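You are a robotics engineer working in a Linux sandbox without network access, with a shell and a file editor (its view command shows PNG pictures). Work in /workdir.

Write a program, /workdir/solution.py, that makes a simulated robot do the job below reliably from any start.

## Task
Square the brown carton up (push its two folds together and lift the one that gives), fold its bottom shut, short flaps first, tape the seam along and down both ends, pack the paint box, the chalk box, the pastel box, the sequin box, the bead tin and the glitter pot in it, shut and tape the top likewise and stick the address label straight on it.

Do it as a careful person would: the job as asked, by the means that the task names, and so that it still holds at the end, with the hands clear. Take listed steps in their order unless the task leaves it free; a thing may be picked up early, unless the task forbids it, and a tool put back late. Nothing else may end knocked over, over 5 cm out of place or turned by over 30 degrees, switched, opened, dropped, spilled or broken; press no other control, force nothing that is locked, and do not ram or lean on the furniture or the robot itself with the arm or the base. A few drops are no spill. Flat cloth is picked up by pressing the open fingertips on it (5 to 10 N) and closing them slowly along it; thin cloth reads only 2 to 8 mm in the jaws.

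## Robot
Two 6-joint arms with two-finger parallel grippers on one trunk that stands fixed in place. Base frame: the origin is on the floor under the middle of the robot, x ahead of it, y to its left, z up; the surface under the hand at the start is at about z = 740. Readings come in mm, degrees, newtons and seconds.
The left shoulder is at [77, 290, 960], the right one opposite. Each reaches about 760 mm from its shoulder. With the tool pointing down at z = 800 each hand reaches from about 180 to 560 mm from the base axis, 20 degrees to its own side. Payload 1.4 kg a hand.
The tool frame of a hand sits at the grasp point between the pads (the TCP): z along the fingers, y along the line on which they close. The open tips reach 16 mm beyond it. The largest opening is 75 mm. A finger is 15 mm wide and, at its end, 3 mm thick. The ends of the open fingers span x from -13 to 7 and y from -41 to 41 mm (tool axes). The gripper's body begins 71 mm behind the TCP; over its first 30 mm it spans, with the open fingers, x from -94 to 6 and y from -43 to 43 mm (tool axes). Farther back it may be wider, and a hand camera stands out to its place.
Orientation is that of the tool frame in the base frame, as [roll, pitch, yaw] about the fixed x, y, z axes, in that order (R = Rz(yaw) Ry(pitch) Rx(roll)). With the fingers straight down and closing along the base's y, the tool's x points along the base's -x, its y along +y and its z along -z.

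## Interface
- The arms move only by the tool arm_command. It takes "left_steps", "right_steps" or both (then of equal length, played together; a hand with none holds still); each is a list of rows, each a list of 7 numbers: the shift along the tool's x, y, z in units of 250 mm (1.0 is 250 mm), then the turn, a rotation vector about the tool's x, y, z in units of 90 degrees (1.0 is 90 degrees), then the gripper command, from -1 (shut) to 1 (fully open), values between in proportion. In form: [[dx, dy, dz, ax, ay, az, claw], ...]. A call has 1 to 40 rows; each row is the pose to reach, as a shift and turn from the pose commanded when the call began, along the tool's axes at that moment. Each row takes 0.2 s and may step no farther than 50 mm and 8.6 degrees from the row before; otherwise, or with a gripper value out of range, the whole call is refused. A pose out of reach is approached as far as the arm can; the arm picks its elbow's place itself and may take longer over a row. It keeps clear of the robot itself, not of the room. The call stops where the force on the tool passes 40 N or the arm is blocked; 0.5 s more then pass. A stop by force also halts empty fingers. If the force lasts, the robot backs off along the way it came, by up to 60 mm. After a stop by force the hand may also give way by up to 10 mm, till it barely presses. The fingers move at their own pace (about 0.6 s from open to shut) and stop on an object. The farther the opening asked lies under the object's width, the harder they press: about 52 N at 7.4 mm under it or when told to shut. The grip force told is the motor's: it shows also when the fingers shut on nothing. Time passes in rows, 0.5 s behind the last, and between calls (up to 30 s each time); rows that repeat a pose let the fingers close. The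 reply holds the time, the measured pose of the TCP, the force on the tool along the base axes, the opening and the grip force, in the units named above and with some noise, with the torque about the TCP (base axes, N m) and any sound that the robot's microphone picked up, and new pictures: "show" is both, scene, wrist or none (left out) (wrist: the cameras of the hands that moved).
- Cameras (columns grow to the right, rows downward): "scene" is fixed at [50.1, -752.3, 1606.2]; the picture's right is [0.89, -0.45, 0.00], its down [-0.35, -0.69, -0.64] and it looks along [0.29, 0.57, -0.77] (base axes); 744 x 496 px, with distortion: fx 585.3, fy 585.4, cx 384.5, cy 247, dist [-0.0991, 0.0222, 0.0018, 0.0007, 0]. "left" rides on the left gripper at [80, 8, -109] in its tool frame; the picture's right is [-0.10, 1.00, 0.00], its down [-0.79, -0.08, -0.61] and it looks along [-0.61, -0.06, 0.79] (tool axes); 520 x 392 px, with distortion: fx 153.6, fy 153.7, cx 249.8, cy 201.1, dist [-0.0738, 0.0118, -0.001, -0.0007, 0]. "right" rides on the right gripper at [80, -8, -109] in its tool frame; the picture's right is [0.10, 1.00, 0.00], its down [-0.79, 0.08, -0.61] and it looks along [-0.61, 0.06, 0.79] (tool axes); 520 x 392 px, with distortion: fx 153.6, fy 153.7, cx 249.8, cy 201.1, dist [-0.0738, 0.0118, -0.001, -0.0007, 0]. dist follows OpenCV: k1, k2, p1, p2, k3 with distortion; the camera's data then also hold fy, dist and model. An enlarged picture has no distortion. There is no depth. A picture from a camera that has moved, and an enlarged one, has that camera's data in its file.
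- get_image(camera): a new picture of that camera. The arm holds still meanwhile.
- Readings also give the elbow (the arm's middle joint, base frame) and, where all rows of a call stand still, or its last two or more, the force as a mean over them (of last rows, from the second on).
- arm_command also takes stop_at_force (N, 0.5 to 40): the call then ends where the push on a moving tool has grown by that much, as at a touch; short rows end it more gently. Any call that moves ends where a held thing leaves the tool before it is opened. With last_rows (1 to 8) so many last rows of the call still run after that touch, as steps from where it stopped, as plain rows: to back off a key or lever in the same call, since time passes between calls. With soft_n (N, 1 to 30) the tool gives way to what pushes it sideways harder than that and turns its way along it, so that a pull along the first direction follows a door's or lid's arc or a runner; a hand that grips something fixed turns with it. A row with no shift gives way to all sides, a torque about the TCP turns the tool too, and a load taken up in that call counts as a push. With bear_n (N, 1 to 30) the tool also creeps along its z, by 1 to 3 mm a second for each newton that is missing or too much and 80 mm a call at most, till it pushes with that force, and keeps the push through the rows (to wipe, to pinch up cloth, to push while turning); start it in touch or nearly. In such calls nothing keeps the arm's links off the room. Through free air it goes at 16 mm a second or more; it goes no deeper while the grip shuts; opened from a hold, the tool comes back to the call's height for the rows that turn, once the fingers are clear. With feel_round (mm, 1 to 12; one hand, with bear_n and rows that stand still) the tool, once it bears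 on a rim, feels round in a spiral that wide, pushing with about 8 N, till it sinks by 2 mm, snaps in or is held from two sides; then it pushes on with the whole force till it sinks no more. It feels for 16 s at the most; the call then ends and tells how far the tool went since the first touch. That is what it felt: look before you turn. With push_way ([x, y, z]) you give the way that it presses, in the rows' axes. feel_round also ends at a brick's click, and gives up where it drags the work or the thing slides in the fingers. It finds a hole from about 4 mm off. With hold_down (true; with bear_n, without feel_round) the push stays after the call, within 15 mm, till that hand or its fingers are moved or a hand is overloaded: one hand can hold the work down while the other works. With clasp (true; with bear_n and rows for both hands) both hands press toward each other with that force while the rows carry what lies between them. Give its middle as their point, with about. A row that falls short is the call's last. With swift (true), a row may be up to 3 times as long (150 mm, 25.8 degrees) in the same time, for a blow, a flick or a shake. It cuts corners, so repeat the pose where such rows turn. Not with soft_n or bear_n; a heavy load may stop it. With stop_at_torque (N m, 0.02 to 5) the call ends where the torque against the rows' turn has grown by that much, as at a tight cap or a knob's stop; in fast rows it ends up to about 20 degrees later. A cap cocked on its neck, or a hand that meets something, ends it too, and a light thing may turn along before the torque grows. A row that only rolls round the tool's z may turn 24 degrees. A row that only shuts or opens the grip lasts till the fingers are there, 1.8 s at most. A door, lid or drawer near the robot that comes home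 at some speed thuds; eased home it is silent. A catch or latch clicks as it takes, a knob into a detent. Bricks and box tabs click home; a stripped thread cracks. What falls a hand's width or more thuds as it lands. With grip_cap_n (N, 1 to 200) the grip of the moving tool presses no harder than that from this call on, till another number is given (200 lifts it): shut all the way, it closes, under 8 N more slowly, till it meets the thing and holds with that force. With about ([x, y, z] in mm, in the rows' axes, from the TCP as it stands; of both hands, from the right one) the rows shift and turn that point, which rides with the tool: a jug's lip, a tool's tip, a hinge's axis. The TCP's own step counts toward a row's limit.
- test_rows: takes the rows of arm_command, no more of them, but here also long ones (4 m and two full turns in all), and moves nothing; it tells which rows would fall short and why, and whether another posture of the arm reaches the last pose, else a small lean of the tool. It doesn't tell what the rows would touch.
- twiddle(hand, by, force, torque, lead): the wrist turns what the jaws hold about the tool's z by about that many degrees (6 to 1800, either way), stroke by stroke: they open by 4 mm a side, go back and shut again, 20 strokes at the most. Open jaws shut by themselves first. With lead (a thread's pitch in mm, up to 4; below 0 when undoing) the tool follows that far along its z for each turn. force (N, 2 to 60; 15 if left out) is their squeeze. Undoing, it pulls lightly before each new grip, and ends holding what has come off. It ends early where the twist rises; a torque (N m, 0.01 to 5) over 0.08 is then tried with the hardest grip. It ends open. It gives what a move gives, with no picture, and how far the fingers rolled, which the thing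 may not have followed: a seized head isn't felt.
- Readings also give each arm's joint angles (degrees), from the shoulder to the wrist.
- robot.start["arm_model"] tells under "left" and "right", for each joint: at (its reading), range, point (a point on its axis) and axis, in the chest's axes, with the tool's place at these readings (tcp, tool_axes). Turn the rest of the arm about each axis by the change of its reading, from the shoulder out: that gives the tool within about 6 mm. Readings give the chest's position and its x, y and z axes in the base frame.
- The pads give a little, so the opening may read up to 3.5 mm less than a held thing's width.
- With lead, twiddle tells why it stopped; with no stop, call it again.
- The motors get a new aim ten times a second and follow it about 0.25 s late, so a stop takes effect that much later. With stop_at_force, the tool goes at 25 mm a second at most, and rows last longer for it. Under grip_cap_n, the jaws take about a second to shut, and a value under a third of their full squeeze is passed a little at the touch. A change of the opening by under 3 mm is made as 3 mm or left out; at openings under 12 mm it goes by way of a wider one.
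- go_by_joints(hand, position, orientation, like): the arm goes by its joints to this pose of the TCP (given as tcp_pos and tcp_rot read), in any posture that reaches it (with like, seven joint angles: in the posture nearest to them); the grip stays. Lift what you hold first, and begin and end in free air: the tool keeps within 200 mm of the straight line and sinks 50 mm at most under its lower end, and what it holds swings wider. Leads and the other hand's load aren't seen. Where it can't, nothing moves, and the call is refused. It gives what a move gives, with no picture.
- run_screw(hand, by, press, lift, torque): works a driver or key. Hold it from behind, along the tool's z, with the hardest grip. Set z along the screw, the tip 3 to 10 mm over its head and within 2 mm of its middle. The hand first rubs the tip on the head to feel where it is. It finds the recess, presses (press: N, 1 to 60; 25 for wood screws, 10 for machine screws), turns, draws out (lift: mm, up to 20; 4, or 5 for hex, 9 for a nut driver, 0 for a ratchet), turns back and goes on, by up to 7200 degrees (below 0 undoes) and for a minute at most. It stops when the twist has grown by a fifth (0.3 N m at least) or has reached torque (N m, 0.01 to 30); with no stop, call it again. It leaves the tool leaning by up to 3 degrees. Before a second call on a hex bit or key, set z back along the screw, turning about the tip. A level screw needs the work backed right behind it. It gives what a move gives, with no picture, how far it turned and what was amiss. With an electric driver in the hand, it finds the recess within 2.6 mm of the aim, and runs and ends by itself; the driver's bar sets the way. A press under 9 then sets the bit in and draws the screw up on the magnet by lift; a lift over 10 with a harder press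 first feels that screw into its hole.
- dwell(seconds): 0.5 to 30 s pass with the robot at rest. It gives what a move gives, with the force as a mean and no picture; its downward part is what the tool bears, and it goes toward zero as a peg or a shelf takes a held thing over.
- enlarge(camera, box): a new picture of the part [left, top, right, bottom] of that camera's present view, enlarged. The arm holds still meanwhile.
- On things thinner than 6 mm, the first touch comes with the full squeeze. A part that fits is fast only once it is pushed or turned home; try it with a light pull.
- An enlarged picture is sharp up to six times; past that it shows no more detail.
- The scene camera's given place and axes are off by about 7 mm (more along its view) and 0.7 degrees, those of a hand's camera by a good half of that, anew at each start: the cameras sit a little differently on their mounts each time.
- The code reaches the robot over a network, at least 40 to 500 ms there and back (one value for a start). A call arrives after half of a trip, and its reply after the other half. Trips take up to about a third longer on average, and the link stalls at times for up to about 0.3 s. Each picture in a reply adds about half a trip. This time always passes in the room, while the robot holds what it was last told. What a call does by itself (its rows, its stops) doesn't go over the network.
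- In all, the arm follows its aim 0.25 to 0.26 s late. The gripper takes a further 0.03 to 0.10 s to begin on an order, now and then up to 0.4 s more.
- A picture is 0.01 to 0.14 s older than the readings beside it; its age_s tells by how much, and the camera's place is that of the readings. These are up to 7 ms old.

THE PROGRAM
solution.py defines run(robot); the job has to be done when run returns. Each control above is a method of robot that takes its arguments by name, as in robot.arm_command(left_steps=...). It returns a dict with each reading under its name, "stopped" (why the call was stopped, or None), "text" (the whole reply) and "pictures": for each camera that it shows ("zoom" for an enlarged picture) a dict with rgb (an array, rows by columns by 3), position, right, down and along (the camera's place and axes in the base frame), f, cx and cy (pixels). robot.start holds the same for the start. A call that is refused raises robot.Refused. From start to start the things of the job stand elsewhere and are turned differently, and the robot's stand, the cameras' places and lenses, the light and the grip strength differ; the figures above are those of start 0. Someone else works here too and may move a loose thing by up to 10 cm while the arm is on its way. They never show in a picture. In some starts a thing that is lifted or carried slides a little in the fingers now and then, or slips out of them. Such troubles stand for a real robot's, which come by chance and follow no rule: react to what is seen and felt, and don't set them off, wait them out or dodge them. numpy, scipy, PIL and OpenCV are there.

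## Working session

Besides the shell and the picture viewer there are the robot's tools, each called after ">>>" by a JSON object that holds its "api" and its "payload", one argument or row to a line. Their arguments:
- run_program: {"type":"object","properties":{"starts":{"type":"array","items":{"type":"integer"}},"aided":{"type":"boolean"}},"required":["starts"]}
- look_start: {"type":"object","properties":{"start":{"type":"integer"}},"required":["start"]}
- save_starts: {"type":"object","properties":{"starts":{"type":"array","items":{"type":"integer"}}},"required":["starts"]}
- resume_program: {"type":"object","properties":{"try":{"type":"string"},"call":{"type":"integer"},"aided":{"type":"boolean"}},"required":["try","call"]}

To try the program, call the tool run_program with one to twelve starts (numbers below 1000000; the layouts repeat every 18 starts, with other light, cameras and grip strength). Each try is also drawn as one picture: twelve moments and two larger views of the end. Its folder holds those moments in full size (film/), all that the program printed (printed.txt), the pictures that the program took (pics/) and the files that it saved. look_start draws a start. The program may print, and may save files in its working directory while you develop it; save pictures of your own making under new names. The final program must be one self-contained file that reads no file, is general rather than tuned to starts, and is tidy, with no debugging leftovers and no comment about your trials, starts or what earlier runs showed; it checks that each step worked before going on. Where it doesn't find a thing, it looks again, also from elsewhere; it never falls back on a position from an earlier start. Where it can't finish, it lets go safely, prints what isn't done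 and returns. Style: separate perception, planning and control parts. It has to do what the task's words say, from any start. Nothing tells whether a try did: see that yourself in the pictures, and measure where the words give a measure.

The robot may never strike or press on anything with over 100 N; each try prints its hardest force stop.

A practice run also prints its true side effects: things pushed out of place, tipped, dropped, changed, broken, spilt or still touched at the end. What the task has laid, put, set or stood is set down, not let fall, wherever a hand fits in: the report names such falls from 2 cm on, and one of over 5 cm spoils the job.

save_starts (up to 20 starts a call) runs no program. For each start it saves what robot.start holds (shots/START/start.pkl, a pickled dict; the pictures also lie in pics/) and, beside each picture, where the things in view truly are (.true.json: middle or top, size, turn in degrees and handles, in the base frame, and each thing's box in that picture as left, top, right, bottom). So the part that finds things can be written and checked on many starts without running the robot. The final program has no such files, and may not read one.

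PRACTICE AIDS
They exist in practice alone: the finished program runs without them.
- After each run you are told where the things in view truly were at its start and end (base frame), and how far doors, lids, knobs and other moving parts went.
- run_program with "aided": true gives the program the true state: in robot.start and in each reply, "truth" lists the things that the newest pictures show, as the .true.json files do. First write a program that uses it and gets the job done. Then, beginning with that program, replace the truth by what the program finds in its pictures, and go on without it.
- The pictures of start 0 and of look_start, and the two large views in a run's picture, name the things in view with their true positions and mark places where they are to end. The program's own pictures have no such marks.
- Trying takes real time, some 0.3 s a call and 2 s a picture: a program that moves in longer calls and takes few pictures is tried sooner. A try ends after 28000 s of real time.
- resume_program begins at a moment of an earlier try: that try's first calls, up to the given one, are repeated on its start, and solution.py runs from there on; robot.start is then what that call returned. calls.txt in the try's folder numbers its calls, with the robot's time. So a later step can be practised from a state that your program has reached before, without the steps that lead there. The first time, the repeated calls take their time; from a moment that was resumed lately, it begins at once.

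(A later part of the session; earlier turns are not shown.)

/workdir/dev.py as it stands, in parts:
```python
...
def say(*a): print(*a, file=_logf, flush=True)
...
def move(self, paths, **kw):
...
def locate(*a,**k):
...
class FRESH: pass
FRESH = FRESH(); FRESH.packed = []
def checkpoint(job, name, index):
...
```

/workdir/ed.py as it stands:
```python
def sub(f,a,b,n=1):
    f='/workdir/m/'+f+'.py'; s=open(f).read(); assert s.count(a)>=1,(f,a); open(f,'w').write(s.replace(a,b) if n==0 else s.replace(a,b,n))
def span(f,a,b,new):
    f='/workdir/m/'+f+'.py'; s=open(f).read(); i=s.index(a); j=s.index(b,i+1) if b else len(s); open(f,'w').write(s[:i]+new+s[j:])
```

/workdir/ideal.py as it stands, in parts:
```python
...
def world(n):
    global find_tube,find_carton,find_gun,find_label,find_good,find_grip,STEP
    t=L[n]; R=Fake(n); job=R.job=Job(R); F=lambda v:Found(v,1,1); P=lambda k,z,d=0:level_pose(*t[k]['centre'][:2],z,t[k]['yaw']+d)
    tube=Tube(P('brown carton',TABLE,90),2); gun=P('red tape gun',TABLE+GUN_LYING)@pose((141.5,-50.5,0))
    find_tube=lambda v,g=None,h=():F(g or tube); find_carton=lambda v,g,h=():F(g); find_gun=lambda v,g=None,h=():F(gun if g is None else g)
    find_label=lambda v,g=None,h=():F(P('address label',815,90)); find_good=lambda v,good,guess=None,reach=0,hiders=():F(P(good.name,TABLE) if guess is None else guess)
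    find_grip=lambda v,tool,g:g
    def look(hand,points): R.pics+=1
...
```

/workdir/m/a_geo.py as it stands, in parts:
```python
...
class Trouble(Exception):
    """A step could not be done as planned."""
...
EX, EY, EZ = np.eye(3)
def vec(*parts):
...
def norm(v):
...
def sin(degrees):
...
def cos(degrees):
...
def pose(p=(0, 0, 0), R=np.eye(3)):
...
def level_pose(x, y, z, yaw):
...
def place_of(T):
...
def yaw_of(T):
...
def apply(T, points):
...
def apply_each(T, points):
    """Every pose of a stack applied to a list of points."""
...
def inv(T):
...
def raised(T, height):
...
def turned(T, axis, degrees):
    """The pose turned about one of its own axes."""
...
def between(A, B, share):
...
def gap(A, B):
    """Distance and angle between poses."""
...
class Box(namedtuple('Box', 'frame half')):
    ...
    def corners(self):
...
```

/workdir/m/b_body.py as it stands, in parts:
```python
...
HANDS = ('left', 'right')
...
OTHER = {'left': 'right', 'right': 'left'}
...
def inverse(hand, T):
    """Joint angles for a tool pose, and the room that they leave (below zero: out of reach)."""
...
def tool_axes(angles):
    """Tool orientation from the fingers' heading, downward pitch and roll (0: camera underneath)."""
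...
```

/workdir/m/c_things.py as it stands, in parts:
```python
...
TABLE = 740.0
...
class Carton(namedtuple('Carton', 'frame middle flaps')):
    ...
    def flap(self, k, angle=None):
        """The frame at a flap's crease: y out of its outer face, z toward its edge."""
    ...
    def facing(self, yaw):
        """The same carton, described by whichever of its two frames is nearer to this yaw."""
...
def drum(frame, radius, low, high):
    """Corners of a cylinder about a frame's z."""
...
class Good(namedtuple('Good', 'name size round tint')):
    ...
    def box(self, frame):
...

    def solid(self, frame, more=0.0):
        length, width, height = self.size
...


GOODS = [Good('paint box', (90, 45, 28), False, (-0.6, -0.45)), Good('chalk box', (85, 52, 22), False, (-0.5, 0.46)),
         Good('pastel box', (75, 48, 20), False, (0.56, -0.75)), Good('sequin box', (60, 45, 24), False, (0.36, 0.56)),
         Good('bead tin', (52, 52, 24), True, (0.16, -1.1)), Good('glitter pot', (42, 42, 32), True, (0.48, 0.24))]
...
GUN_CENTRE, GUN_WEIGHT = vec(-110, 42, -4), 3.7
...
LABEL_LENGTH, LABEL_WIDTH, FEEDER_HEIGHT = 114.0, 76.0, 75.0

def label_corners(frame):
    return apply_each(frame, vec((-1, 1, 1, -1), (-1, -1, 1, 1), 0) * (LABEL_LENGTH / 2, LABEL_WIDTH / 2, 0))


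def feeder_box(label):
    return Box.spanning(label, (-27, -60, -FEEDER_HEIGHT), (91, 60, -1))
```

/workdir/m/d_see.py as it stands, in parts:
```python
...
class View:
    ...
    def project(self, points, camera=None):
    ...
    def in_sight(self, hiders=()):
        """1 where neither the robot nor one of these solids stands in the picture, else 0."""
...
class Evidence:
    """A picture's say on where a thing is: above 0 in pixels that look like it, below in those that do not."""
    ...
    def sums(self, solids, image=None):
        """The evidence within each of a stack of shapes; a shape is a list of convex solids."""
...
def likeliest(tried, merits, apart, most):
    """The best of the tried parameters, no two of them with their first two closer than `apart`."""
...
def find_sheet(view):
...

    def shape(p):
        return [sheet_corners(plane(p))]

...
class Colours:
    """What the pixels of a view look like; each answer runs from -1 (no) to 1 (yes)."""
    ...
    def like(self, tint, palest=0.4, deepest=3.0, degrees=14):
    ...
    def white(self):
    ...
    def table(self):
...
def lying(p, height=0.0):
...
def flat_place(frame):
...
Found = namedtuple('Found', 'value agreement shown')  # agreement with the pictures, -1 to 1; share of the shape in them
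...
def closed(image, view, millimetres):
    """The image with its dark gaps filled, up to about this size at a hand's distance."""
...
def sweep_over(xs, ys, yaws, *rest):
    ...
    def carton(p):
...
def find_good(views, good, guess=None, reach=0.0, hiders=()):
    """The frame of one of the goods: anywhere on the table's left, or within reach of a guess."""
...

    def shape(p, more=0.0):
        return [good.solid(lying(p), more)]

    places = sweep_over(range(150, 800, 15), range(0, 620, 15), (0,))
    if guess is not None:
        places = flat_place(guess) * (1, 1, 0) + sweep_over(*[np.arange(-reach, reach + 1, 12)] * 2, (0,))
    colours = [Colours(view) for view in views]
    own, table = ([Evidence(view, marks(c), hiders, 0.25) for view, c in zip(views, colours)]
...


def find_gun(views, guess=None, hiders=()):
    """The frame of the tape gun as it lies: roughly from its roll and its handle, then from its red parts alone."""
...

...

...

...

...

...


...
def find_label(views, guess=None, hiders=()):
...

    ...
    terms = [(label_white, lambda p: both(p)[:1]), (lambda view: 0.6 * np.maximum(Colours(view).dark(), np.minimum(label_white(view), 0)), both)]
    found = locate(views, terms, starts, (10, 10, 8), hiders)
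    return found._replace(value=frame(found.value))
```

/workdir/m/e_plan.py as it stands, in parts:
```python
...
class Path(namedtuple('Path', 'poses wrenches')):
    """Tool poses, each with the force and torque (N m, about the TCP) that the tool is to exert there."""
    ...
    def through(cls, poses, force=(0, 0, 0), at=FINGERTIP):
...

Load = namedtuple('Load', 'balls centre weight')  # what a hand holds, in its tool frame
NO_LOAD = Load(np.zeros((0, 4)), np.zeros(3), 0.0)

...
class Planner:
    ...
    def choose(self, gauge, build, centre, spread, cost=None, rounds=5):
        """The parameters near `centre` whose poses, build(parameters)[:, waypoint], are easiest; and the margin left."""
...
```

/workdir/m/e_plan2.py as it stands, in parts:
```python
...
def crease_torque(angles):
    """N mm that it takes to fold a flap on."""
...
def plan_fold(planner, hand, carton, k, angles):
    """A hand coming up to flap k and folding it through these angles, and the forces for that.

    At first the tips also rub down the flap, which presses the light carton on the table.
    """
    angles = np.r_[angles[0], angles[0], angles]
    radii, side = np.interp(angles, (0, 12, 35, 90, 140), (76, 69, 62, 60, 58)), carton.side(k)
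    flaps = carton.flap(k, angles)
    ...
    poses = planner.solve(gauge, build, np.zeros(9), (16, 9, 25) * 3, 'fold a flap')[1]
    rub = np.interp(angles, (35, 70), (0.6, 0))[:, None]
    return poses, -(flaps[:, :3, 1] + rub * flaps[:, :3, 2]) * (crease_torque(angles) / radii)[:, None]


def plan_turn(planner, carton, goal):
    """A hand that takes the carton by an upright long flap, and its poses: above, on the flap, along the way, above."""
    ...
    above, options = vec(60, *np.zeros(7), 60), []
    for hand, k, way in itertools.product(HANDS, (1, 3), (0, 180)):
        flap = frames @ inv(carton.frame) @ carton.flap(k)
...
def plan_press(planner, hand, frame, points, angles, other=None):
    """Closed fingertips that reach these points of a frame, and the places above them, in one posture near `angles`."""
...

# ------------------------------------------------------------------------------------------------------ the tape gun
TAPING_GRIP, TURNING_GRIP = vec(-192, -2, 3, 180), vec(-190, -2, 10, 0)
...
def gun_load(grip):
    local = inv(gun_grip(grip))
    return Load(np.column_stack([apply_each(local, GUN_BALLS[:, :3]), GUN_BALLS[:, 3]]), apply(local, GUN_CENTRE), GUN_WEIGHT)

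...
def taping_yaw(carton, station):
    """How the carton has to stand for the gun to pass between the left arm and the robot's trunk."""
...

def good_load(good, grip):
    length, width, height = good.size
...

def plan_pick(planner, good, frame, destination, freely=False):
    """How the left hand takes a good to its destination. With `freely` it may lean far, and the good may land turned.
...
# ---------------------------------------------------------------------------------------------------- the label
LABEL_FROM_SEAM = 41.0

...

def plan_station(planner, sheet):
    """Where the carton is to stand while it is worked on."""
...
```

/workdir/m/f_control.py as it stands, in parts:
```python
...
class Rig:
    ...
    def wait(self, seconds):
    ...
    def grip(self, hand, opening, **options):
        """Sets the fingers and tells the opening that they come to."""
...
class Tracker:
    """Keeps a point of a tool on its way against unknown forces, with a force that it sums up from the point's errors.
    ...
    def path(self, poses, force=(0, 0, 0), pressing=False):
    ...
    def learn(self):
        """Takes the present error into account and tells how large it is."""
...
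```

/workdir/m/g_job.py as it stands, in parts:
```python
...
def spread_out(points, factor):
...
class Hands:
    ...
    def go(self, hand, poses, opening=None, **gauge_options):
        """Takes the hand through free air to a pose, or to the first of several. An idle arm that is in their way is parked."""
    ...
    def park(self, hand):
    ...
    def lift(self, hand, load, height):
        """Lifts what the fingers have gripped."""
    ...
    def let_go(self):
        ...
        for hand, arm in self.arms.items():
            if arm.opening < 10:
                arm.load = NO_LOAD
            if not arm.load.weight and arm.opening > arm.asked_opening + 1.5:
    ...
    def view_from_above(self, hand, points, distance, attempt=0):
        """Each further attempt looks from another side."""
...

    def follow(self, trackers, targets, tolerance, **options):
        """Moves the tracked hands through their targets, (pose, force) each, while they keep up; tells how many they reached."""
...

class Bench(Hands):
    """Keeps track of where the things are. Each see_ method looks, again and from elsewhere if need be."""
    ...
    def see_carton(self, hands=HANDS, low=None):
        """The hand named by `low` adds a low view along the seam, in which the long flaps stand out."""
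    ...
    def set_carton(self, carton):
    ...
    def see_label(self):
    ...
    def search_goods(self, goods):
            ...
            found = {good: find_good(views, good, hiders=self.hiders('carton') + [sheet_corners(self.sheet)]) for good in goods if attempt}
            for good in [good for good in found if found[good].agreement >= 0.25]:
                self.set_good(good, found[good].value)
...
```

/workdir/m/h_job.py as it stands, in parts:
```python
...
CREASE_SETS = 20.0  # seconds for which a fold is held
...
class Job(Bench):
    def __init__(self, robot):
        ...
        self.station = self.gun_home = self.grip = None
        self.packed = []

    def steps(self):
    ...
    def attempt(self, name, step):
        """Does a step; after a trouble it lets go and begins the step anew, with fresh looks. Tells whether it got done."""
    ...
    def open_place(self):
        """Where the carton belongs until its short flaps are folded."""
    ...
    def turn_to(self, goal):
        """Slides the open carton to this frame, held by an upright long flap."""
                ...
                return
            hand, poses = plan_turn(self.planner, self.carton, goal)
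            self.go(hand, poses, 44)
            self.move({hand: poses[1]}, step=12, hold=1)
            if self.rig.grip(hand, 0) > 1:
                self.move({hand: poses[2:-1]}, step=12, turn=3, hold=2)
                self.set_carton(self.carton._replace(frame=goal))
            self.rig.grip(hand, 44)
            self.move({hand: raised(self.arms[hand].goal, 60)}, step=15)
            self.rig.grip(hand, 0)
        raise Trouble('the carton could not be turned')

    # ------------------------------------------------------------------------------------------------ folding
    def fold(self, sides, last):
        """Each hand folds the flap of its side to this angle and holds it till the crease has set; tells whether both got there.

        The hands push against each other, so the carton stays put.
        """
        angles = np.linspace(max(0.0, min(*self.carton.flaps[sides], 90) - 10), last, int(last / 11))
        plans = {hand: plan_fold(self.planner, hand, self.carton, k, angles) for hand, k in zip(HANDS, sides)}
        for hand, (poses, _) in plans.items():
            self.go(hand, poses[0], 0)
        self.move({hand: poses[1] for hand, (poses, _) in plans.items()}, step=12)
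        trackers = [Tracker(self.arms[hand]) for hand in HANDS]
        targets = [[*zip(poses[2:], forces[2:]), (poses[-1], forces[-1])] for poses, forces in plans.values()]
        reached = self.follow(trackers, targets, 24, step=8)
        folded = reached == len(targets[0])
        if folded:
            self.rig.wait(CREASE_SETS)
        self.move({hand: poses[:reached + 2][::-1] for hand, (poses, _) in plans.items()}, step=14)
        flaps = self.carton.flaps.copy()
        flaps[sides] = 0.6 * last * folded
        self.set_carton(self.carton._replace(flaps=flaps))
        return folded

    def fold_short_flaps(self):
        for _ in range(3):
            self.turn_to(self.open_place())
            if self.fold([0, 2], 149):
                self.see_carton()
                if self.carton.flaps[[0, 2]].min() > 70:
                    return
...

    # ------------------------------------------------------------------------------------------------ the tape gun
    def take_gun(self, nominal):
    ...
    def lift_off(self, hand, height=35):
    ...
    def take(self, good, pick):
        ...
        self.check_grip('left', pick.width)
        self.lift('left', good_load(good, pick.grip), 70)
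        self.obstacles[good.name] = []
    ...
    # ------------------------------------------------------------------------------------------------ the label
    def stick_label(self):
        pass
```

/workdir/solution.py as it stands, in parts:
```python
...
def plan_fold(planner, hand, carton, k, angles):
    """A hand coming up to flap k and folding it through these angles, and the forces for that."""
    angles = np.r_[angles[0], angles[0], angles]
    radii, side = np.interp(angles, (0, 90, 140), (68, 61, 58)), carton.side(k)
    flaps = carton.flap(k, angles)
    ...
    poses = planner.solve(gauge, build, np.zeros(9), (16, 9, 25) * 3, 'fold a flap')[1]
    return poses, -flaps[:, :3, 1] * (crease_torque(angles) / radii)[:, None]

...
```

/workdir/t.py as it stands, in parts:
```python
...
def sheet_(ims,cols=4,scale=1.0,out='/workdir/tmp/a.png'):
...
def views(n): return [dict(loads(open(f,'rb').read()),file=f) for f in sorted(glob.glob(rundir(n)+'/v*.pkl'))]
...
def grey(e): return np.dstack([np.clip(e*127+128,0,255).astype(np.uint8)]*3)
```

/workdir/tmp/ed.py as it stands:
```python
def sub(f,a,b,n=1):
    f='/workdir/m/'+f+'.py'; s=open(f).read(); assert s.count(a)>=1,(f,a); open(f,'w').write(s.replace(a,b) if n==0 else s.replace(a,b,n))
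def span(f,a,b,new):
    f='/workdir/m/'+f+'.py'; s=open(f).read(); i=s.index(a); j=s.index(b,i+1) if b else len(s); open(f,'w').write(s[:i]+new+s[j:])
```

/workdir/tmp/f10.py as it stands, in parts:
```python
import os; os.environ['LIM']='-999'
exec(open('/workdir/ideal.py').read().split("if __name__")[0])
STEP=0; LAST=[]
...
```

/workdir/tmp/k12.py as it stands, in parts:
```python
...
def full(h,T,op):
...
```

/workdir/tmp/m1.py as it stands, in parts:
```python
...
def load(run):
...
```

```bash
cd /workdir; ./py - <<'E'
from ed import *
# ---- folding: long flaps one after the other
sub('e_plan2','''    """A hand coming up to flap k and folding it through these angles, and the forces for that.

    At first the tips also rub down the flap, which presses the light carton on the table.
    """
    angles = np.r_[angles[0], angles[0], angles]
    radii, side = np.interp(angles, (0, 12, 35, 90, 140), (76, 69, 62, 60, 58)), carton.side(k)''','''    """A hand coming up to flap k and folding it through these angles, and the forces for that."""
    angles = np.r_[angles[0], angles[0], angles]
    radii, side = np.interp(angles, (0, 90, 140), (68, 61, 58)), carton.side(k)''')
sub('e_plan2','''    rub = np.interp(angles, (35, 70), (0.6, 0))[:, None]
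    return poses, -(flaps[:, :3, 1] + rub * flaps[:, :3, 2]) * (crease_torque(angles) / radii)[:, None]''','''    return poses, -flaps[:, :3, 1] * (crease_torque(angles) / radii)[:, None]''')
sub('e_plan2','def plan_turn(planner, carton, goal):','def plan_turn(planner, carton, goal, hands=HANDS, sides=(1, 3)):')
sub('e_plan2','itertools.product(HANDS, (1, 3), (0, 180))','itertools.product(hands, sides, (0, 180))')
span('h_job','            hand, poses = plan_turn(self.planner, self.carton, goal)','    # ------------------------------------------------------------------------------------------------ the tape gun','''            hand, poses = plan_turn(self.planner, self.carton, goal)
            self.pinch_flap(hand, poses)
            self.move({hand: poses[2:-1]}, step=12, turn=3, hold=2)
            self.set_carton(self.carton._replace(frame=goal))
            self.release_flap(hand)
        raise Trouble('the carton could not be turned')

    def pinch_flap(self, hand, poses):
        self.go(hand, poses, 44)
        self.move({hand: poses[1]}, step=12, hold=1)
        if self.rig.grip(hand, 0) < 1:
            self.rig.grip(hand, 44)
            raise Trouble('the fingers missed the flap')

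    def release_flap(self, hand):
        self.move({hand: self.arms[hand].goal}, hold=1)
        self.rig.grip(hand, 44)
        self.move({hand: raised(self.arms[hand].goal, 60)}, step=15)
        self.rig.grip(hand, 0)

    def drag_to(self, goal):
        """Slides the closed carton to this frame, under the fingertips of both hands."""
        for _ in range(4):
            self.see_carton()
            self.set_carton(self.carton.facing(yaw_of(goal)))
            distance, angle = gap(self.carton.frame, goal)
            if distance < 20 and angle < 6:
                return
            plans = plan_drag(self.planner, self.carton, goal)
            for hand in HANDS:
                self.press(hand, plans[hand][0], 9)
            self.move({hand: Path.through(plans[hand][1:], -9 * EZ) for hand in HANDS}, step=8, hold=2)
            self.move({hand: raised(plans[hand][-1], vec(3, 40)) for hand in HANDS}, step=8)
            self.set_carton(self.carton._replace(frame=goal))
        raise Trouble('the carton could not be slid into place')

    # ------------------------------------------------------------------------------------------------ folding
    def fold(self, sides, last, holder=None):
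        """Each hand folds the flap of its side to this angle and stays there; gives the hands' ways back.

        Two hands push against each other. A single one may push against a `holder`, the hand that pinches the opposite flap.
        """
        angles = np.linspace(np.clip(self.carton.flaps[list(sides.values())].min() - 10, 0, 60), last, int(last / 11))
        plans = {hand: plan_fold(self.planner, hand, self.carton, k, angles) for hand, k in sides.items()}
        for hand, (poses, _) in plans.items():
            self.go(hand, poses[0], 0)
        self.move({hand: poses[1] for hand, (poses, _) in plans.items()}, step=12)
        targets = {hand: [*zip(poses[2:], forces[2:]), (poses[-1], forces[-1])] for hand, (poses, forces) in plans.items()}
        if holder:
            targets[holder] = [(self.arms[holder].goal, force * (-1, -1, 0) - 6 * EZ) for _, force in targets[OTHER[holder]]]
        reached = self.follow(targets, 24, step=8)
        back = {hand: poses[:reached + 2][::-1] for hand, (poses, _) in plans.items()}
        if reached <= len(angles):
            self.move(back, step=14)
            raise Trouble('a flap does not give way')
        flaps = self.carton.flaps.copy()
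        flaps[list(sides.values())] = last
        self.set_carton(self.carton._replace(flaps=flaps))
        return back

    def let_creases_set(self, back, sides):
        self.rig.wait(CREASE_SETS)
        self.move(back, step=14)
        self.set_carton(self.carton._replace(flaps=self.carton.flaps * [0.6 if k in sides else 1 for k in range(4)]))

    def fold_short_flaps(self):
        for _ in range(3):
            self.turn_to(self.open_place())
            self.let_creases_set(self.fold({'left': 0, 'right': 2}, 149), (0, 2))
            self.see_carton()
            if self.carton.flaps[[0, 2]].min() > 70:
                return
        raise Trouble('the short flaps do not stay down')

    def fold_long_flaps(self):
        self.obstacles['packed'] = []
        for _ in range(4):
            self.see_carton(low='left')
            if self.carton.flaps[[1, 3]].min() > 43:
                return
            if self.carton.flaps[[1, 3]].max() < 25:
                self.turn_to(level_pose(*self.station, TABLE, taping_yaw(self.carton, self.station)))
            if abs(self.carton.flaps[1]) < 25:
                self.pinch_flap(*plan_turn(self.planner, self.carton, self.carton.frame, ['right'], [1]))
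                back = self.fold({'left': 3}, 90, holder='right')
                self.move({'left': Path.through(back['left'][0], -20 * EZ)}, step=6, hold=1)
                self.release_flap('right')
                back.update(self.fold({'right': 1}, 90))
            else:
                back = self.fold({'left': 3, 'right': 1}, 90)
            self.let_creases_set(back, (1, 3))
        raise Trouble('the long flaps do not stay bent')

''')
span('g_job','    def follow(','class Bench','''    def follow(self, targets, tolerance, **options):
        """Moves the hands through their targets, (pose, force) each, while they keep up; tells how many they reached."""
        trackers, rows = [Tracker(self.arms[hand]) for hand in targets], list(zip(*targets.values()))
        for reached, row in enumerate(rows):
            self.move({t.arm.hand: t.path(*target) for t, target in zip(trackers, row)}, **options)
            if max([tracker.learn() for tracker in trackers]) > tolerance:
                return reached
        return len(rows)


''')
sub('e_plan2','''# ------------------------------------------------------------------------------------------------------ the tape gun''','''def plan_drag(planner, carton, goal):
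    """Both hands' poses with their tips on the closed carton's top, on its way to this frame."""
    tops = raised(between(carton.frame, goal, np.linspace(0, 1, 7)), carton.top)
    left = plan_press(planner, 'left', pose(), apply(tops, 90 * EY), (-60, 55, 0))
    return {'left': left, 'right': plan_press(planner, 'right', pose(), apply(tops, -90 * EY), (45, 55, 0), left)}


# ------------------------------------------------------------------------------------------------------ the tape gun''')
# ---- loads know their width
sub('e_plan',"Load = namedtuple('Load', 'balls centre weight')  # what a hand holds, in its tool frame\nNO_LOAD = Load(np.zeros((0, 4)), np.zeros(3), 0.0)",
"Load = namedtuple('Load', 'balls centre weight width')  # what a hand holds, in its tool frame\nNO_LOAD = Load(np.zeros((0, 4)), np.zeros(3), 0.0, 0.0)")
sub('e_plan2',"apply(local, GUN_CENTRE), GUN_WEIGHT)","apply(local, GUN_CENTRE), GUN_WEIGHT, 22.0)")
span('e_plan2','def good_load','def plan_pick','''def good_load(good, pick):
    length, width, height = good.size
    centres = vec(np.linspace(-1, 1, 3) * (length - width + 20) / 2, 0, height / 2)
    return Load(np.column_stack([apply_each(inv(pick.grip), centres), np.full(3, width / 2 + 2)]), np.zeros(3), 0.6, pick.width)


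''')
sub('h_job','good_load(good, pick.grip)','good_load(good, pick)')
sub('g_job','            if arm.opening < 10:\n','            if arm.opening < arm.load.width - 8:\n')
# ---- the label
span('c_things','def label_corners','def feeder_box','''def label_corners(frame):
    return apply_each(frame, vec((-1, 1, 1, -1), (-1, -1, 1, 1), 0) * (LABEL_LENGTH / 2, LABEL_WIDTH / 2, 0))


def label_thirds(frame, droops):
    """The corners of a label that is held by its first third, while the others droop by these angles."""
    third, hinge = LABEL_LENGTH / 3, frame @ pose(-LABEL_LENGTH / 2 * EX)
    hinges = itertools.accumulate(np.moveaxis(droops, -1, 0), lambda last, droop: turned(last @ pose(third * EX), EY, droop), initial=hinge)
    return [apply_each(hinge, vec((0, 1, 1, 0), (-1, -1, 1, 1), 0) * (third, LABEL_WIDTH / 2, 0)) for hinge in hinges]


''')
sub('d_see','''    found = locate(views, terms, starts, (10, 10, 8), hiders)
    return found._replace(value=frame(found.value))''','''    found = locate(views, terms, starts, (10, 10, 8), hiders)
    return found._replace(value=frame(found.value))


def find_label_over_carton(views, guess, droop):
    """The frame of the label, flat or drooping by about this angle, with the carton behind it."""
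    def paper(view):
        colours = Colours(view)
        pale = np.clip((0.2 - norm(colours.tint)) / 0.05, -1, 1)
        return closed(np.minimum(pale, np.clip((colours.light / np.percentile(colours.light, 90) - 0.6) / 0.1, -1, 1)), view, 14)

    def frame(p):
        return guess @ level_pose(p[..., 0], p[..., 1], 0, p[..., 2])

    found = locate(views, [(paper, lambda p: label_thirds(frame(p), p[..., 3:]))], (0, 0, 0, droop, droop), (8, 8, 5, 0.01 + droop / 3, 0.01 + droop / 3))
    return found._replace(value=frame(found.value))''')
span('e_plan2','LABEL_FROM_SEAM = 41.0','def plan_station','''LABEL_FROM_SEAM, LABELLING_YAW, LABEL_PINCH = 41.0, -25.0, -53.0
LAYING = vec((-43, -43, -46, -51), (95, 45, 30, 15), (5, 5, 10, 24))  # the tool's x, z and pitch as the label comes down


def label_tool(label, x, z, pitch, roll):
    """The right tool lying on its side, in line with the label."""
    return label @ pose(vec(x, 0, z), tool_axes(vec(0, pitch, roll)))


def label_load(roll):
    centres = vec((-20, 15, 15, 45, 45), (0, 20, -20, 20, -20), (0, -10, -10, -28, -28))
    return Load(np.column_stack([apply_each(inv(label_tool(pose(), LABEL_PINCH, 0, 0, roll)), centres), np.full(5, 22)]), np.zeros(3), 0.01, 0.0)


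def labelling_place(station, label):
    """Where the carton leaves the right hand room at the feeder."""
    return level_pose(station[0], max(station[1], label[1, 3] + 300, -60), TABLE, LABELLING_YAW)


def label_place(carton):
    """Where the label belongs: along the seam, on the far flap."""
    return carton.frame @ level_pose(LABEL_FROM_SEAM, 0, carton.top, 90)


def plan_label_pinch(planner, label, place):
    """The right hand's roll, and its poses: before the label's free end, at it, and with the label lifted off."""
    options = []
    for roll in (90, -90):
        def build(p, roll=roll):
            pitch = np.clip(p, 3, 35)
            back = vec(50, 0, 0)
            return label_tool(label, LABEL_PINCH - back * cos(pitch), back * sin(pitch) + vec(0, 0, 70), pitch, roll)

        gauge = planner.gauge('right', 30, touching=True, without=['feeder'], other=None)
        best, margin = planner.choose(gauge, build, (8,), (12,), rounds=3)
        room = inverse('right', label_tool(place, *LAYING.T, roll))[1].min() - planner.ROOM
        options.append((min(margin, room, 6) - 0.1 * best[0], roll, build(best[None])[0]))
    merit, roll, poses = max(options, key=lambda option: option[0])
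    if merit < -9:
        raise Trouble('the right arm has no room to take the label')
    return roll, poses


# ------------------------------------------------------------------------------------------------- places to work at
''')
span('h_job','    def stick_label',None,'''    def stick_label(self):
        if not self.label_laid:
            self.see_label()
            self.drag_to(labelling_place(self.station, self.label))
            self.lay_label(self.take_label())
        self.see_carton()
        place = label_place(self.carton)
        found = find_label_over_carton([self.view_from_above('left', spread_out(label_corners(place), 1.6), 260)], place, 0)
        say('   label', flat_place(inv(place) @ found.value), found[1:], self.rig.robot.fresh.get('address label'))
        if found.agreement < 0.4:
            raise Trouble('the label is not on the carton')
        for tool in plan_press(self.planner, 'left', found.value, vec((38, 0, -38), 0, 0), (-120, 50, 0)):
            self.press('left', tool, 8)
            self.lift_off('left')

    def take_label(self):
        """Pinches the label's free end and peels it off the feeder; tells the hand's roll."""
        self.see_label()
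        roll, poses = plan_label_pinch(self.planner, self.label, label_place(self.carton))
        self.go('right', poses, 30)
        self.move({'right': poses[1]}, step=8, hold=2)
        self.rig.grip('right', 0)
        self.lift('right', label_load(roll), 70)
        return roll

    def lay_label(self, roll):
        """Lays the label down far end first. The left hand holds that end while the right one lets go."""
        right, place = self.arms['right'], label_place(self.carton)
        held = inv(label_tool(pose(), LABEL_PINCH, 0, 0, roll))
        self.go('right', label_tool(place, *LAYING.T, roll))
        view = self.view_from_above('left', spread_out(label_corners(right.tool @ held), 1.6), 280)
        found = find_label_over_carton([view], right.tool @ held, 15)
        say('   held', flat_place(inv(right.tool @ held) @ found.value), found[1:], self.rig.robot.fresh.get('address label'))
        if found.agreement < 0.4:
            raise Trouble('the label is not in the fingers')
        aimed = place @ inv(found.value) @ right.tool @ held
        way = label_tool(aimed, *LAYING.T, roll)
        press = plan_press(self.planner, 'left', place, [(35, 0, 0)], (-120, 45, 0), way[-1:])[0]
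        self.go('left', raised(press, 90), 0)
        self.move({'right': way[:2]}, step=8, hold=3)
        self.move({'right': way[2:]}, step=4, turn=3, hold=2)
        self.press('left', press, 8)
        self.label_laid, right.load = True, NO_LOAD
        self.rig.grip('right', 12)
        self.move({'right': label_tool(aimed, vec(-95, -110), vec(22, 70), 24, roll)}, step=6)
        self.lift_off('left')
        self.rig.grip('right', 0)


def run(robot):
    job = Job(robot)
    steps = job.steps()
    for index, (name, step) in enumerate(steps):
        if not job.attempt(name, step):
            print('Not done: ' + '; '.join(name for name, _ in steps[index:]))
            break
    else:
        print('The carton is packed, taped and labelled.')
    for hand in HANDS:
        job.attempt('take the hands clear', lambda: job.park(hand))
''')
sub('h_job',"        self.packed = []\n","        self.packed, self.label_laid = [], False\n")
E
sed -i 's/FRESH.packed = \[\]/FRESH.packed = []; FRESH.label_laid = False/' dev.py
./py - <<'E'
from ed import *
s=open('/workdir/ideal.py').read()
s=s.replace("global find_tube,","global find_label_over_carton,find_tube,").replace("    find_grip=lambda","    find_label_over_carton=lambda v,g,d:F(g)\n    find_grip=lambda")
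open('/workdir/ideal.py','w').write(s)
E
for r in runs/04[7-9]* runs/05*; do echo $r $(ls $r/v*.pkl 2>/dev/null | wc -l); done | tr '\n' ';'; LIM=-3 ./id 0,5 3,7
```

```text
runs/047_start0 5;runs/047_start1 5;runs/047_start2 5;runs/047_start3 5;runs/047_start4 5;runs/047_start5 5;runs/047_start6 5;runs/047_start7 5;runs/047_start8 5;runs/048_start0 27;runs/048_start4 26;runs/048_start5 27;runs/048_start7 26;runs/049_start4 39;runs/049_start5 27;runs/050_start4 22;runs/051_start4 2;runs/052_start4 0;runs/053_start4 2;runs/054_start4 8;runs/055_start4 14;runs/056_start4 0;runs/057_start4 12;runs/058_start4 8;runs/059_start4 15;layout 0
9    pick -0.3020841448035867 52 [ -2.3   2.9 -56.9]
12    pick -14.988077638308384 52 [  0.7 -13.5 -55.4]
12    stage 10.025957382113587 52 [ 14.4 -36.1 -41.7]
    18 l press on the carton room 28@0 free -3@1 [-164.   46.   19.] 
  station [ 391.1 -100. ] calls 480 rows 4540 pics 117 133s
layout 5
9    pick -0.7849007887125516 52 [ -0.8   0.4 -57. ]
12    pick -10.431486858289595 52 [  5.6  11.7 -55.5]
12    stage 6.484063997599717 52 [ 28.2  14.8 -47.3]
    18 l press on the carton room 26@0 free -3@1 [-164.   46.   17.] 
  station [419.4 -40. ] calls 502 rows 4724 pics 121 140s
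layout 3
9    pick -0.7849007887125516 52 [ -0.9   0.  -57. ]
13    pick -23.152601260727018 42 [  8.6   9.3 -55.6]
13    stage 9.216024279640834 42 [ 37.9  15.8 -39.5]
    18 l press on the carton room 22@0 free -3@1 [-163.   46.   18.] 
  station [425. -40.] calls 500 rows 4735 pics 121 133s
layout 7
8    pick -3.2145234253540877 45 [  3.   -8.3 -56.3]
9    pick -0.4943247922884204 52 [ -1.2   0.  -57. ]
11    pick -79.92231161087835 45 [  0.2   4.3 -56.8]
11    stage -4.369764155797978 60 [ 40.1  -2.1 -40.4]
    18 l press on the carton room 23@0 free -3@1 [-162.   46.   21.] 
  station [425. -50.] calls 500 rows 4727 pics 121 133s
```

```bash
cd /workdir; cat > tmp/g4.py <<'E'
from t import *
ims=[]
for r in ((49,5),(49,4),(48,0),(48,7)):
    V=[v for v in views(r) if v['tag']=='1' and v['view'].hand=='left']
    print(r,[v['file'][-7:-4] for v in V])
    ims+=[v['view'].rgb for v in V[1:3]]
sheet_(ims,2,0.9)
E
./py tmp/g4.py
```

```text
(49, 5) ['042', '056', '058', '060', '062']
(49, 4) ['040', '054', '056', '058']
(48, 0) []
(48, 7) []
```

View /workdir/tmp/a.png

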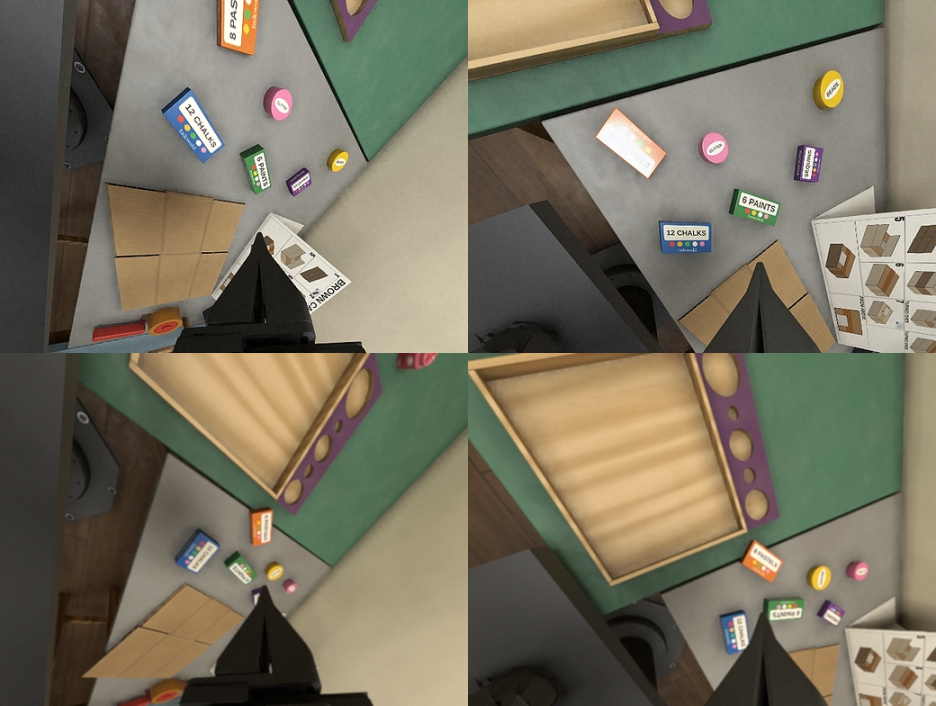

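```bash
cd /workdir; cat > tmp/g5.py <<'E'
from t import *
L=pickle.load(open('tmp/layouts.pkl','rb'))
for r in ((49,5),(49,4)):
    V=[v['view'] for v in views(r) if v['tag']=='1' and v['view'].hand=='left'][1:]
    for n in (2,3):
      for g in GOODS:
        t0=time.time(); f=find_good(V[:n],g); k=L[r[1]][g.name]
        print(r,n,g.name,(place_of(f.value)[:2]-k['centre'][:2]).round(),'%.2f %.2f'%f[1:],'%.1fs'%(time.time()-t0))
E
./py tmp/g5.py; ./py - <<'E'
from t import *
V=[v['view'] for v in views((49,5)) if v['tag']=='1' and v['view'].hand=='left'][1:3]
ims=[]
for v in V:
    c=Colours(v); ims+=[grey(c.like(GOODS[3].tint,0.55)),grey(c.table()*v.in_sight())]
sheet_(ims,4,0.6)
E
```

```text
(49, 5) 2 paint box [-2. -7.] 0.56 0.85 1.1s
(49, 5) 2 chalk box [-1. -8.] 0.61 0.88 0.8s
(49, 5) 2 pastel box [-3. -8.] 0.45 0.56 0.7s
(49, 5) 2 sequin box [-179.  262.] -0.03 0.04 0.9s
(49, 5) 2 bead tin [-6. -7.] 0.68 0.85 0.8s
(49, 5) 2 glitter pot [-3. -7.] 0.76 0.87 0.6s
(49, 5) 3 paint box [-2. -8.] 0.54 0.86 1.0s
(49, 5) 3 chalk box [-1. -8.] 0.59 0.88 1.0s
(49, 5) 3 pastel box [-3. -7.] 0.45 0.61 1.1s
(49, 5) 3 sequin box [-169.  257.] -0.31 0.10 1.2s
(49, 5) 3 bead tin [-6. -8.] 0.65 0.81 1.1s
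(49, 5) 3 glitter pot [-3. -8.] 0.75 0.86 1.3s
(49, 4) 2 paint box [-5. -1.] 0.48 0.81 0.8s
(49, 4) 2 chalk box [-3. -3.] 0.52 0.74 0.9s
(49, 4) 2 pastel box [-2. -0.] 0.50 0.85 0.8s
(49, 4) 2 sequin box [-125.  390.] 0.17 0.89 0.8s
(49, 4) 2 bead tin [-8.  3.] 0.58 0.80 0.6s
(49, 4) 2 glitter pot [-9.  2.] 0.75 0.74 0.9s
(49, 4) 3 paint box [-5. -1.] 0.44 0.82 1.1s
(49, 4) 3 chalk box [-3. -2.] 0.43 0.82 1.2s
(49, 4) 3 pastel box [-4.  1.] 0.45 0.86 1.1s
(49, 4) 3 sequin box [-10.   0.] 0.40 0.67 0.9s
(49, 4) 3 bead tin [-8.  2.] 0.56 0.82 1.1s
(49, 4) 3 glitter pot [-10.   2.] 0.70 0.76 1.2s
```

View /workdir/tmp/a.png

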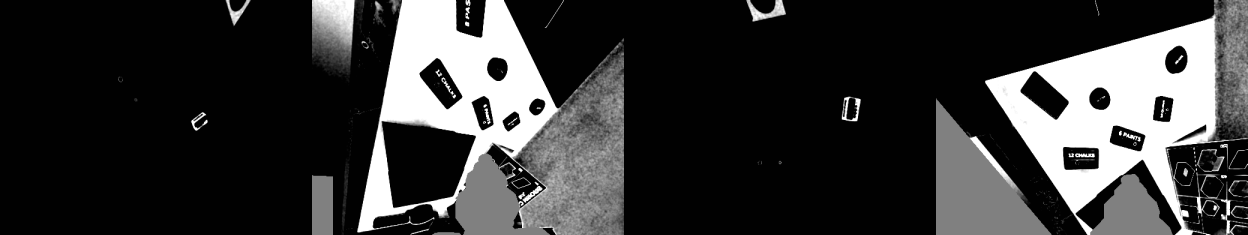

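```bash
cd /workdir; ./py - <<'E'
from ed import *
span('d_see','    places = sweep_over(range(150, 800, 15)','def find_gun','''    def share(evidences, outer, inner=None):
        """For each place, the mean evidence within one radius of it, and outside another."""
        def total(layer, radius):
            solids = [drum(lying(places), radius, 0, good.size[2])]
            return sum(e.sums(solids, getattr(e, layer)) for e in evidences) if radius else 0
        return (total('image', outer) - total('image', inner)) / (total('seen', outer) - total('seen', inner) + 300)

    def fit(place):
        starts = place + sweep_over((-12, 0, 12), (-12, 0, 12), (0,) if good.round else range(0, 180, 15))
        found = locate(views, [(its_look, shape)], starts, (7, 7, 10), hiders)
        solids = shape(found.value[None])
        coloured = sum(e.sums(solids)[0] for e in own) / max(sum(e.sums(solids, e.seen)[0] for e in own), 1)
        return Found(lying(found.value), min(found.agreement, 4 * coloured), found.shown)

    places = sweep_over(range(150, 800, 15), range(-150, 600, 15), (0,))
    if guess is not None:
        places = flat_place(guess) * (1, 1, 0) + sweep_over(*[np.arange(-reach, reach + 1, 12)] * 2, (0,))
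    colours, radius = [Colours(view) for view in views], good.size[0] / 2
    own, table = ([Evidence(view, np.maximum(marks(c), 0), hiders, 0.25) for view, c in zip(views, colours)]
                  for marks in (lambda c: c.like(good.tint, 0.55), Colours.table))
    merits = (share(own, radius) - share(own, radius + 25, radius)) * (share(table, radius + 25, radius) + 0.05)
    fits = [fit(place) for place in likeliest(places, merits, 50, 2 if guess is None else 1)]
    return max(fits, key=lambda found: found.agreement * min(found.shown, 0.5))


''')
sub('d_see','''    def shape(p, more=0.0):
        return [good.solid(lying(p), more)]''','''    def shape(p):
        return [good.solid(lying(p))]''')
span('c_things','    def solid(self, frame, more=0.0):','GOODS = ','''    def solid(self, frame):
        return drum(frame, self.size[1] / 2, 0, self.size[2]) if self.round else self.box(frame).corners()


''')
sub('g_job','if found[good].agreement >= 0.25]','if found[good].agreement >= 0.25 and found[good].shown > 0.35]')
E
./py tmp/g5.py | awk '{printf "%s; ",$0} NR%3==0{print ""}'; ./py - <<'E'
from t import *
for v in views(64):
    if v['view'].hand=='left' and len([k for k in v['truth'] if 'carton' in k])<20:
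        k=int(v['tag'])-8
        if 0<=k<6:
            g=GOODS[k]; t=v['truth'].get(g.name)
            if t and t['centre'][1]>80:
                f=find_good([v['view']],g,level_pose(t['centre'][0]+40,t['centre'][1]-50,TABLE,0),110)
                print(v['file'][-7:-4],g.name[:5],(place_of(f.value)[:2]-t['centre'][:2]).round(),'%.2f %.2f'%f[1:],end='; ')
E
```

```text
Traceback (most recent call last):
  File "/workdir/tmp/g5.py", line 7, in <module>
    t0=time.time(); f=find_good(V[:n],g); k=L[r[1]][g.name]
                      ~~~~~~~~~^^^^^^^^^
  File "/workdir/m/d_see.py", line 420, in find_good
    merits = (share(own, radius) - share(own, radius + 25, radius)) * (share(table, radius + 25, radius) + 0.05)
              ~~~~~^^^^^^^^^^^^^
  File "/workdir/m/d_see.py", line 405, in share
    return (total('image', outer) - total('image', inner)) / (total('seen', outer) - total('seen', inner) + 300)
                                    ~~~~~^^^^^^^^^^^^^^^^
  File "/workdir/m/d_see.py", line 403, in total
    solids = [drum(lying(places), radius, 0, good.size[2])]
              ~~~~^^^^^^^^^^^^^^^^^^^^^^^^^^^^^^^^^^^^^^^^
  File "/workdir/m/c_things.py", line 85, in drum
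    return apply_each(frame, vec(radius * cos(angles), radius * sin(angles), vec(low, high)).reshape(-1, 3))
                                 ~~~~~~~^~~~~~~~~~~~~
TypeError: unsupported operand type(s) for *: 'NoneType' and 'float'
Traceback (most recent call last):
  File "<stdin>", line 8, in <module>
  File "/workdir/m/d_see.py", line 420, in find_good
    merits = (share(own, radius) - share(own, radius + 25, radius)) * (share(table, radius + 25, radius) + 0.05)
              ~~~~~^^^^^^^^^^^^^
  File "/workdir/m/d_see.py", line 405, in share
    return (total('image', outer) - total('image', inner)) / (total('seen', outer) - total('seen', inner) + 300)
                                    ~~~~~^^^^^^^^^^^^^^^^
  File "/workdir/m/d_see.py", line 403, in total
    solids = [drum(lying(places), radius, 0, good.size[2])]
              ~~~~^^^^^^^^^^^^^^^^^^^^^^^^^^^^^^^^^^^^^^^^
  File "/workdir/m/c_things.py", line 85, in drum
    return apply_each(frame, vec(radius * cos(angles), radius * sin(angles), vec(low, high)).reshape(-1, 3))
                                 ~~~~~~~^~~~~~~~~~~~~
TypeError: unsupported operand type(s) for *: 'NoneType' and 'float'
```

```bash
cd /workdir; ./py - <<'E'
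from ed import *
span('d_see','    def share(evidences','    def fit(place)','''    def shares(evidences):
        """The mean evidence on each place, and in a ring around it."""
        discs = [[drum(lying(places), good.size[0] / 2 + more, 0, good.size[2])] for more in (0, 25)]
        marked, seen = (np.diff([sum(e.sums(disc, getattr(e, layer)) for e in evidences) for disc in discs], axis=0, prepend=0)
                        for layer in ('image', 'seen'))
        return marked / (seen + 300)

''')
sub('d_see',"colours, radius = [Colours(view) for view in views], good.size[0] / 2","colours = [Colours(view) for view in views]")
sub('d_see',"(share(own, radius) - share(own, radius + 25, radius)) * (share(table, radius + 25, radius) + 0.05)","np.subtract(*shares(own)) * (shares(table)[1] + 0.05)")
E
./py tmp/g5.py | awk '{printf "%s; ",$0} NR%3==0{print ""}'; ./py - <<'E'
from t import *
for v in views(64):
    if v['view'].hand=='left' and len([k for k in v['truth'] if 'carton' in k])<20:
        k=int(v['tag'])-8
        if 0<=k<6:
            g=GOODS[k]; t=v['truth'].get(g.name)
            if t and t['centre'][1]>80:
                f=find_good([v['view']],g,level_pose(t['centre'][0]+40,t['centre'][1]-50,TABLE,0),110)
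                print(v['file'][-7:-4],g.name[:5],(place_of(f.value)[:2]-t['centre'][:2]).round(),'%.2f %.2f'%f[1:],end='; ')
E
```

```text
(49, 5) 2 paint box [-2. -7.] 0.56 0.85 1.4s; (49, 5) 2 chalk box [-1. -8.] 0.61 0.88 1.5s; (49, 5) 2 pastel box [-3. -7.] 0.45 0.56 1.2s; 
(49, 5) 2 sequin box [-5. -6.] 0.60 0.85 1.5s; (49, 5) 2 bead tin [-6. -7.] 0.68 0.85 1.4s; (49, 5) 2 glitter pot [-3. -7.] 0.76 0.87 1.6s; 
(49, 5) 3 paint box [-3. -8.] 0.54 0.86 2.3s; (49, 5) 3 chalk box [-1. -8.] 0.59 0.88 2.3s; (49, 5) 3 pastel box [-3. -7.] 0.45 0.61 1.7s; 
(49, 5) 3 sequin box [-5. -7.] 0.57 0.82 1.6s; (49, 5) 3 bead tin [-6. -8.] 0.65 0.81 1.9s; (49, 5) 3 glitter pot [-3. -8.] 0.75 0.86 1.8s; 
(49, 4) 2 paint box [-32. -18.] 0.44 0.63 1.1s; (49, 4) 2 chalk box [-3. -3.] 0.52 0.74 1.2s; (49, 4) 2 pastel box [-2. -0.] 0.50 0.85 1.2s; 
(49, 4) 2 sequin box [-8.  4.] 0.44 0.51 1.0s; (49, 4) 2 bead tin [-8.  3.] 0.58 0.80 1.2s; (49, 4) 2 glitter pot [-9.  2.] 0.75 0.74 1.2s; 
(49, 4) 3 paint box [-5. -1.] 0.44 0.83 1.7s; (49, 4) 3 chalk box [-3. -2.] 0.43 0.82 1.7s; (49, 4) 3 pastel box [-4.  1.] 0.45 0.86 1.9s; 
(49, 4) 3 sequin box [-10.   0.] 0.40 0.67 2.0s; (49, 4) 3 bead tin [-8.  2.] 0.56 0.82 1.9s; (49, 4) 3 glitter pot [-11.   1.] 0.71 0.77 2.1s; 
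358 paint [27. 21.] 0.57 0.21; 370 paint [33. 19.] 0.59 0.07; 374 paint [-4.  1.] 0.24 0.95; 376 paint [-4. -1.] 0.53 0.82; 378 paint [-13.  -1.] 0.39 0.68; 380 paint [-3. -0.] 0.54 0.93; 382 paint [-3.  1.] 0.53 0.97; 394 chalk [-32. -27.] 0.70 0.01; 398 chalk [-3.  2.] 0.26 0.95; 400 chalk [-3.  0.] 0.39 0.84; 402 chalk [-3. -4.] 0.63 0.51; 404 chalk [-2.  0.] 0.47 0.95; 406 chalk [-3. -0.] 0.33 0.96; 418 paste [ -58. -247.] 0.00 0.94; 422 paste [-3.  3.] 0.16 0.94; 424 paste [-4. -1.] 0.43 0.83; 426 paste [-5. -0.] 0.44 0.85; 428 paste [-4. -1.] 0.62 0.93; 430 paste [-3. -0.] 0.67 0.97; 442 sequi [-3.  5.] 0.57 0.83; 446 sequi [-3.  3.] 0.45 0.95; 448 sequi [-3.  3.] 0.40 0.96; 460 sequi [-111. -144.] 0.00 0.00; 464 sequi [-5. -0.] 0.18 0.94; 466 sequi [ 4. -3.] 0.34 0.88; 468 sequi [-4. -0.] 0.39 0.84; 470 sequi [-1. -1.] 0.53 0.95; 472 sequi [-4. -1.] 0.44 0.95; 484 bead  [ -38. -189.] -0.99 0.86; 488 bead  [-3.  2.] 0.56 0.93; 490 bead  [-1. -0.] 0.56 0.96; 502 glitt [ -24. -170.] 0.00 0.88; 506 glitt [-4.  1.] 0.80 0.94; 508 glitt [-4.  1.] 0.39 0.95; 520 glitt [-106. -122.] -1.00 0.02; 524 glitt [-5.  0.] 0.32 0.93; 526 glitt [-4. -2.] 0.73 0.81; 528 glitt [-5. -0.] 0.70 0.82; 530 glitt [-4. -1.] 0.78 0.92; 532 glitt [-3. -1.] 0.44 0.96; 
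```

```bash
cd /workdir; ./py - <<'E'
from t import *
ims=[]
for v in views(64):
    n=v['file'][-7:-4]
    if n in ('374','398','422','464','406'):
        g=GOODS[int(v['tag'])-8]; w=v['view']; c=Colours(w); own=c.like(g.tint,0.35)
        e=np.maximum(own, np.minimum(closed(np.maximum(own, c.white()), w, 12), 0.6))
        t=v['truth'][g.name]; u=w.project(vec(*t['centre'])).astype(int); s=np.s_[max(u[1]-90,0):u[1]+90,max(u[0]-90,0):u[0]+90]
        print(n,c.table_light,w.rgb[s].reshape(-1,3).max(0))
        ims+=[w.rgb[s],grey(own)[s],grey(c.white())[s],grey(e)[s]]
sheet_(ims,8,0.8)
E
```

```text
374 130.14787 [229 198 166]
398 151.84846 [255 250 237]
406 136.71817 [252 243 230]
422 145.48001 [240 217 188]
464 140.98721 [219 204 176]
```

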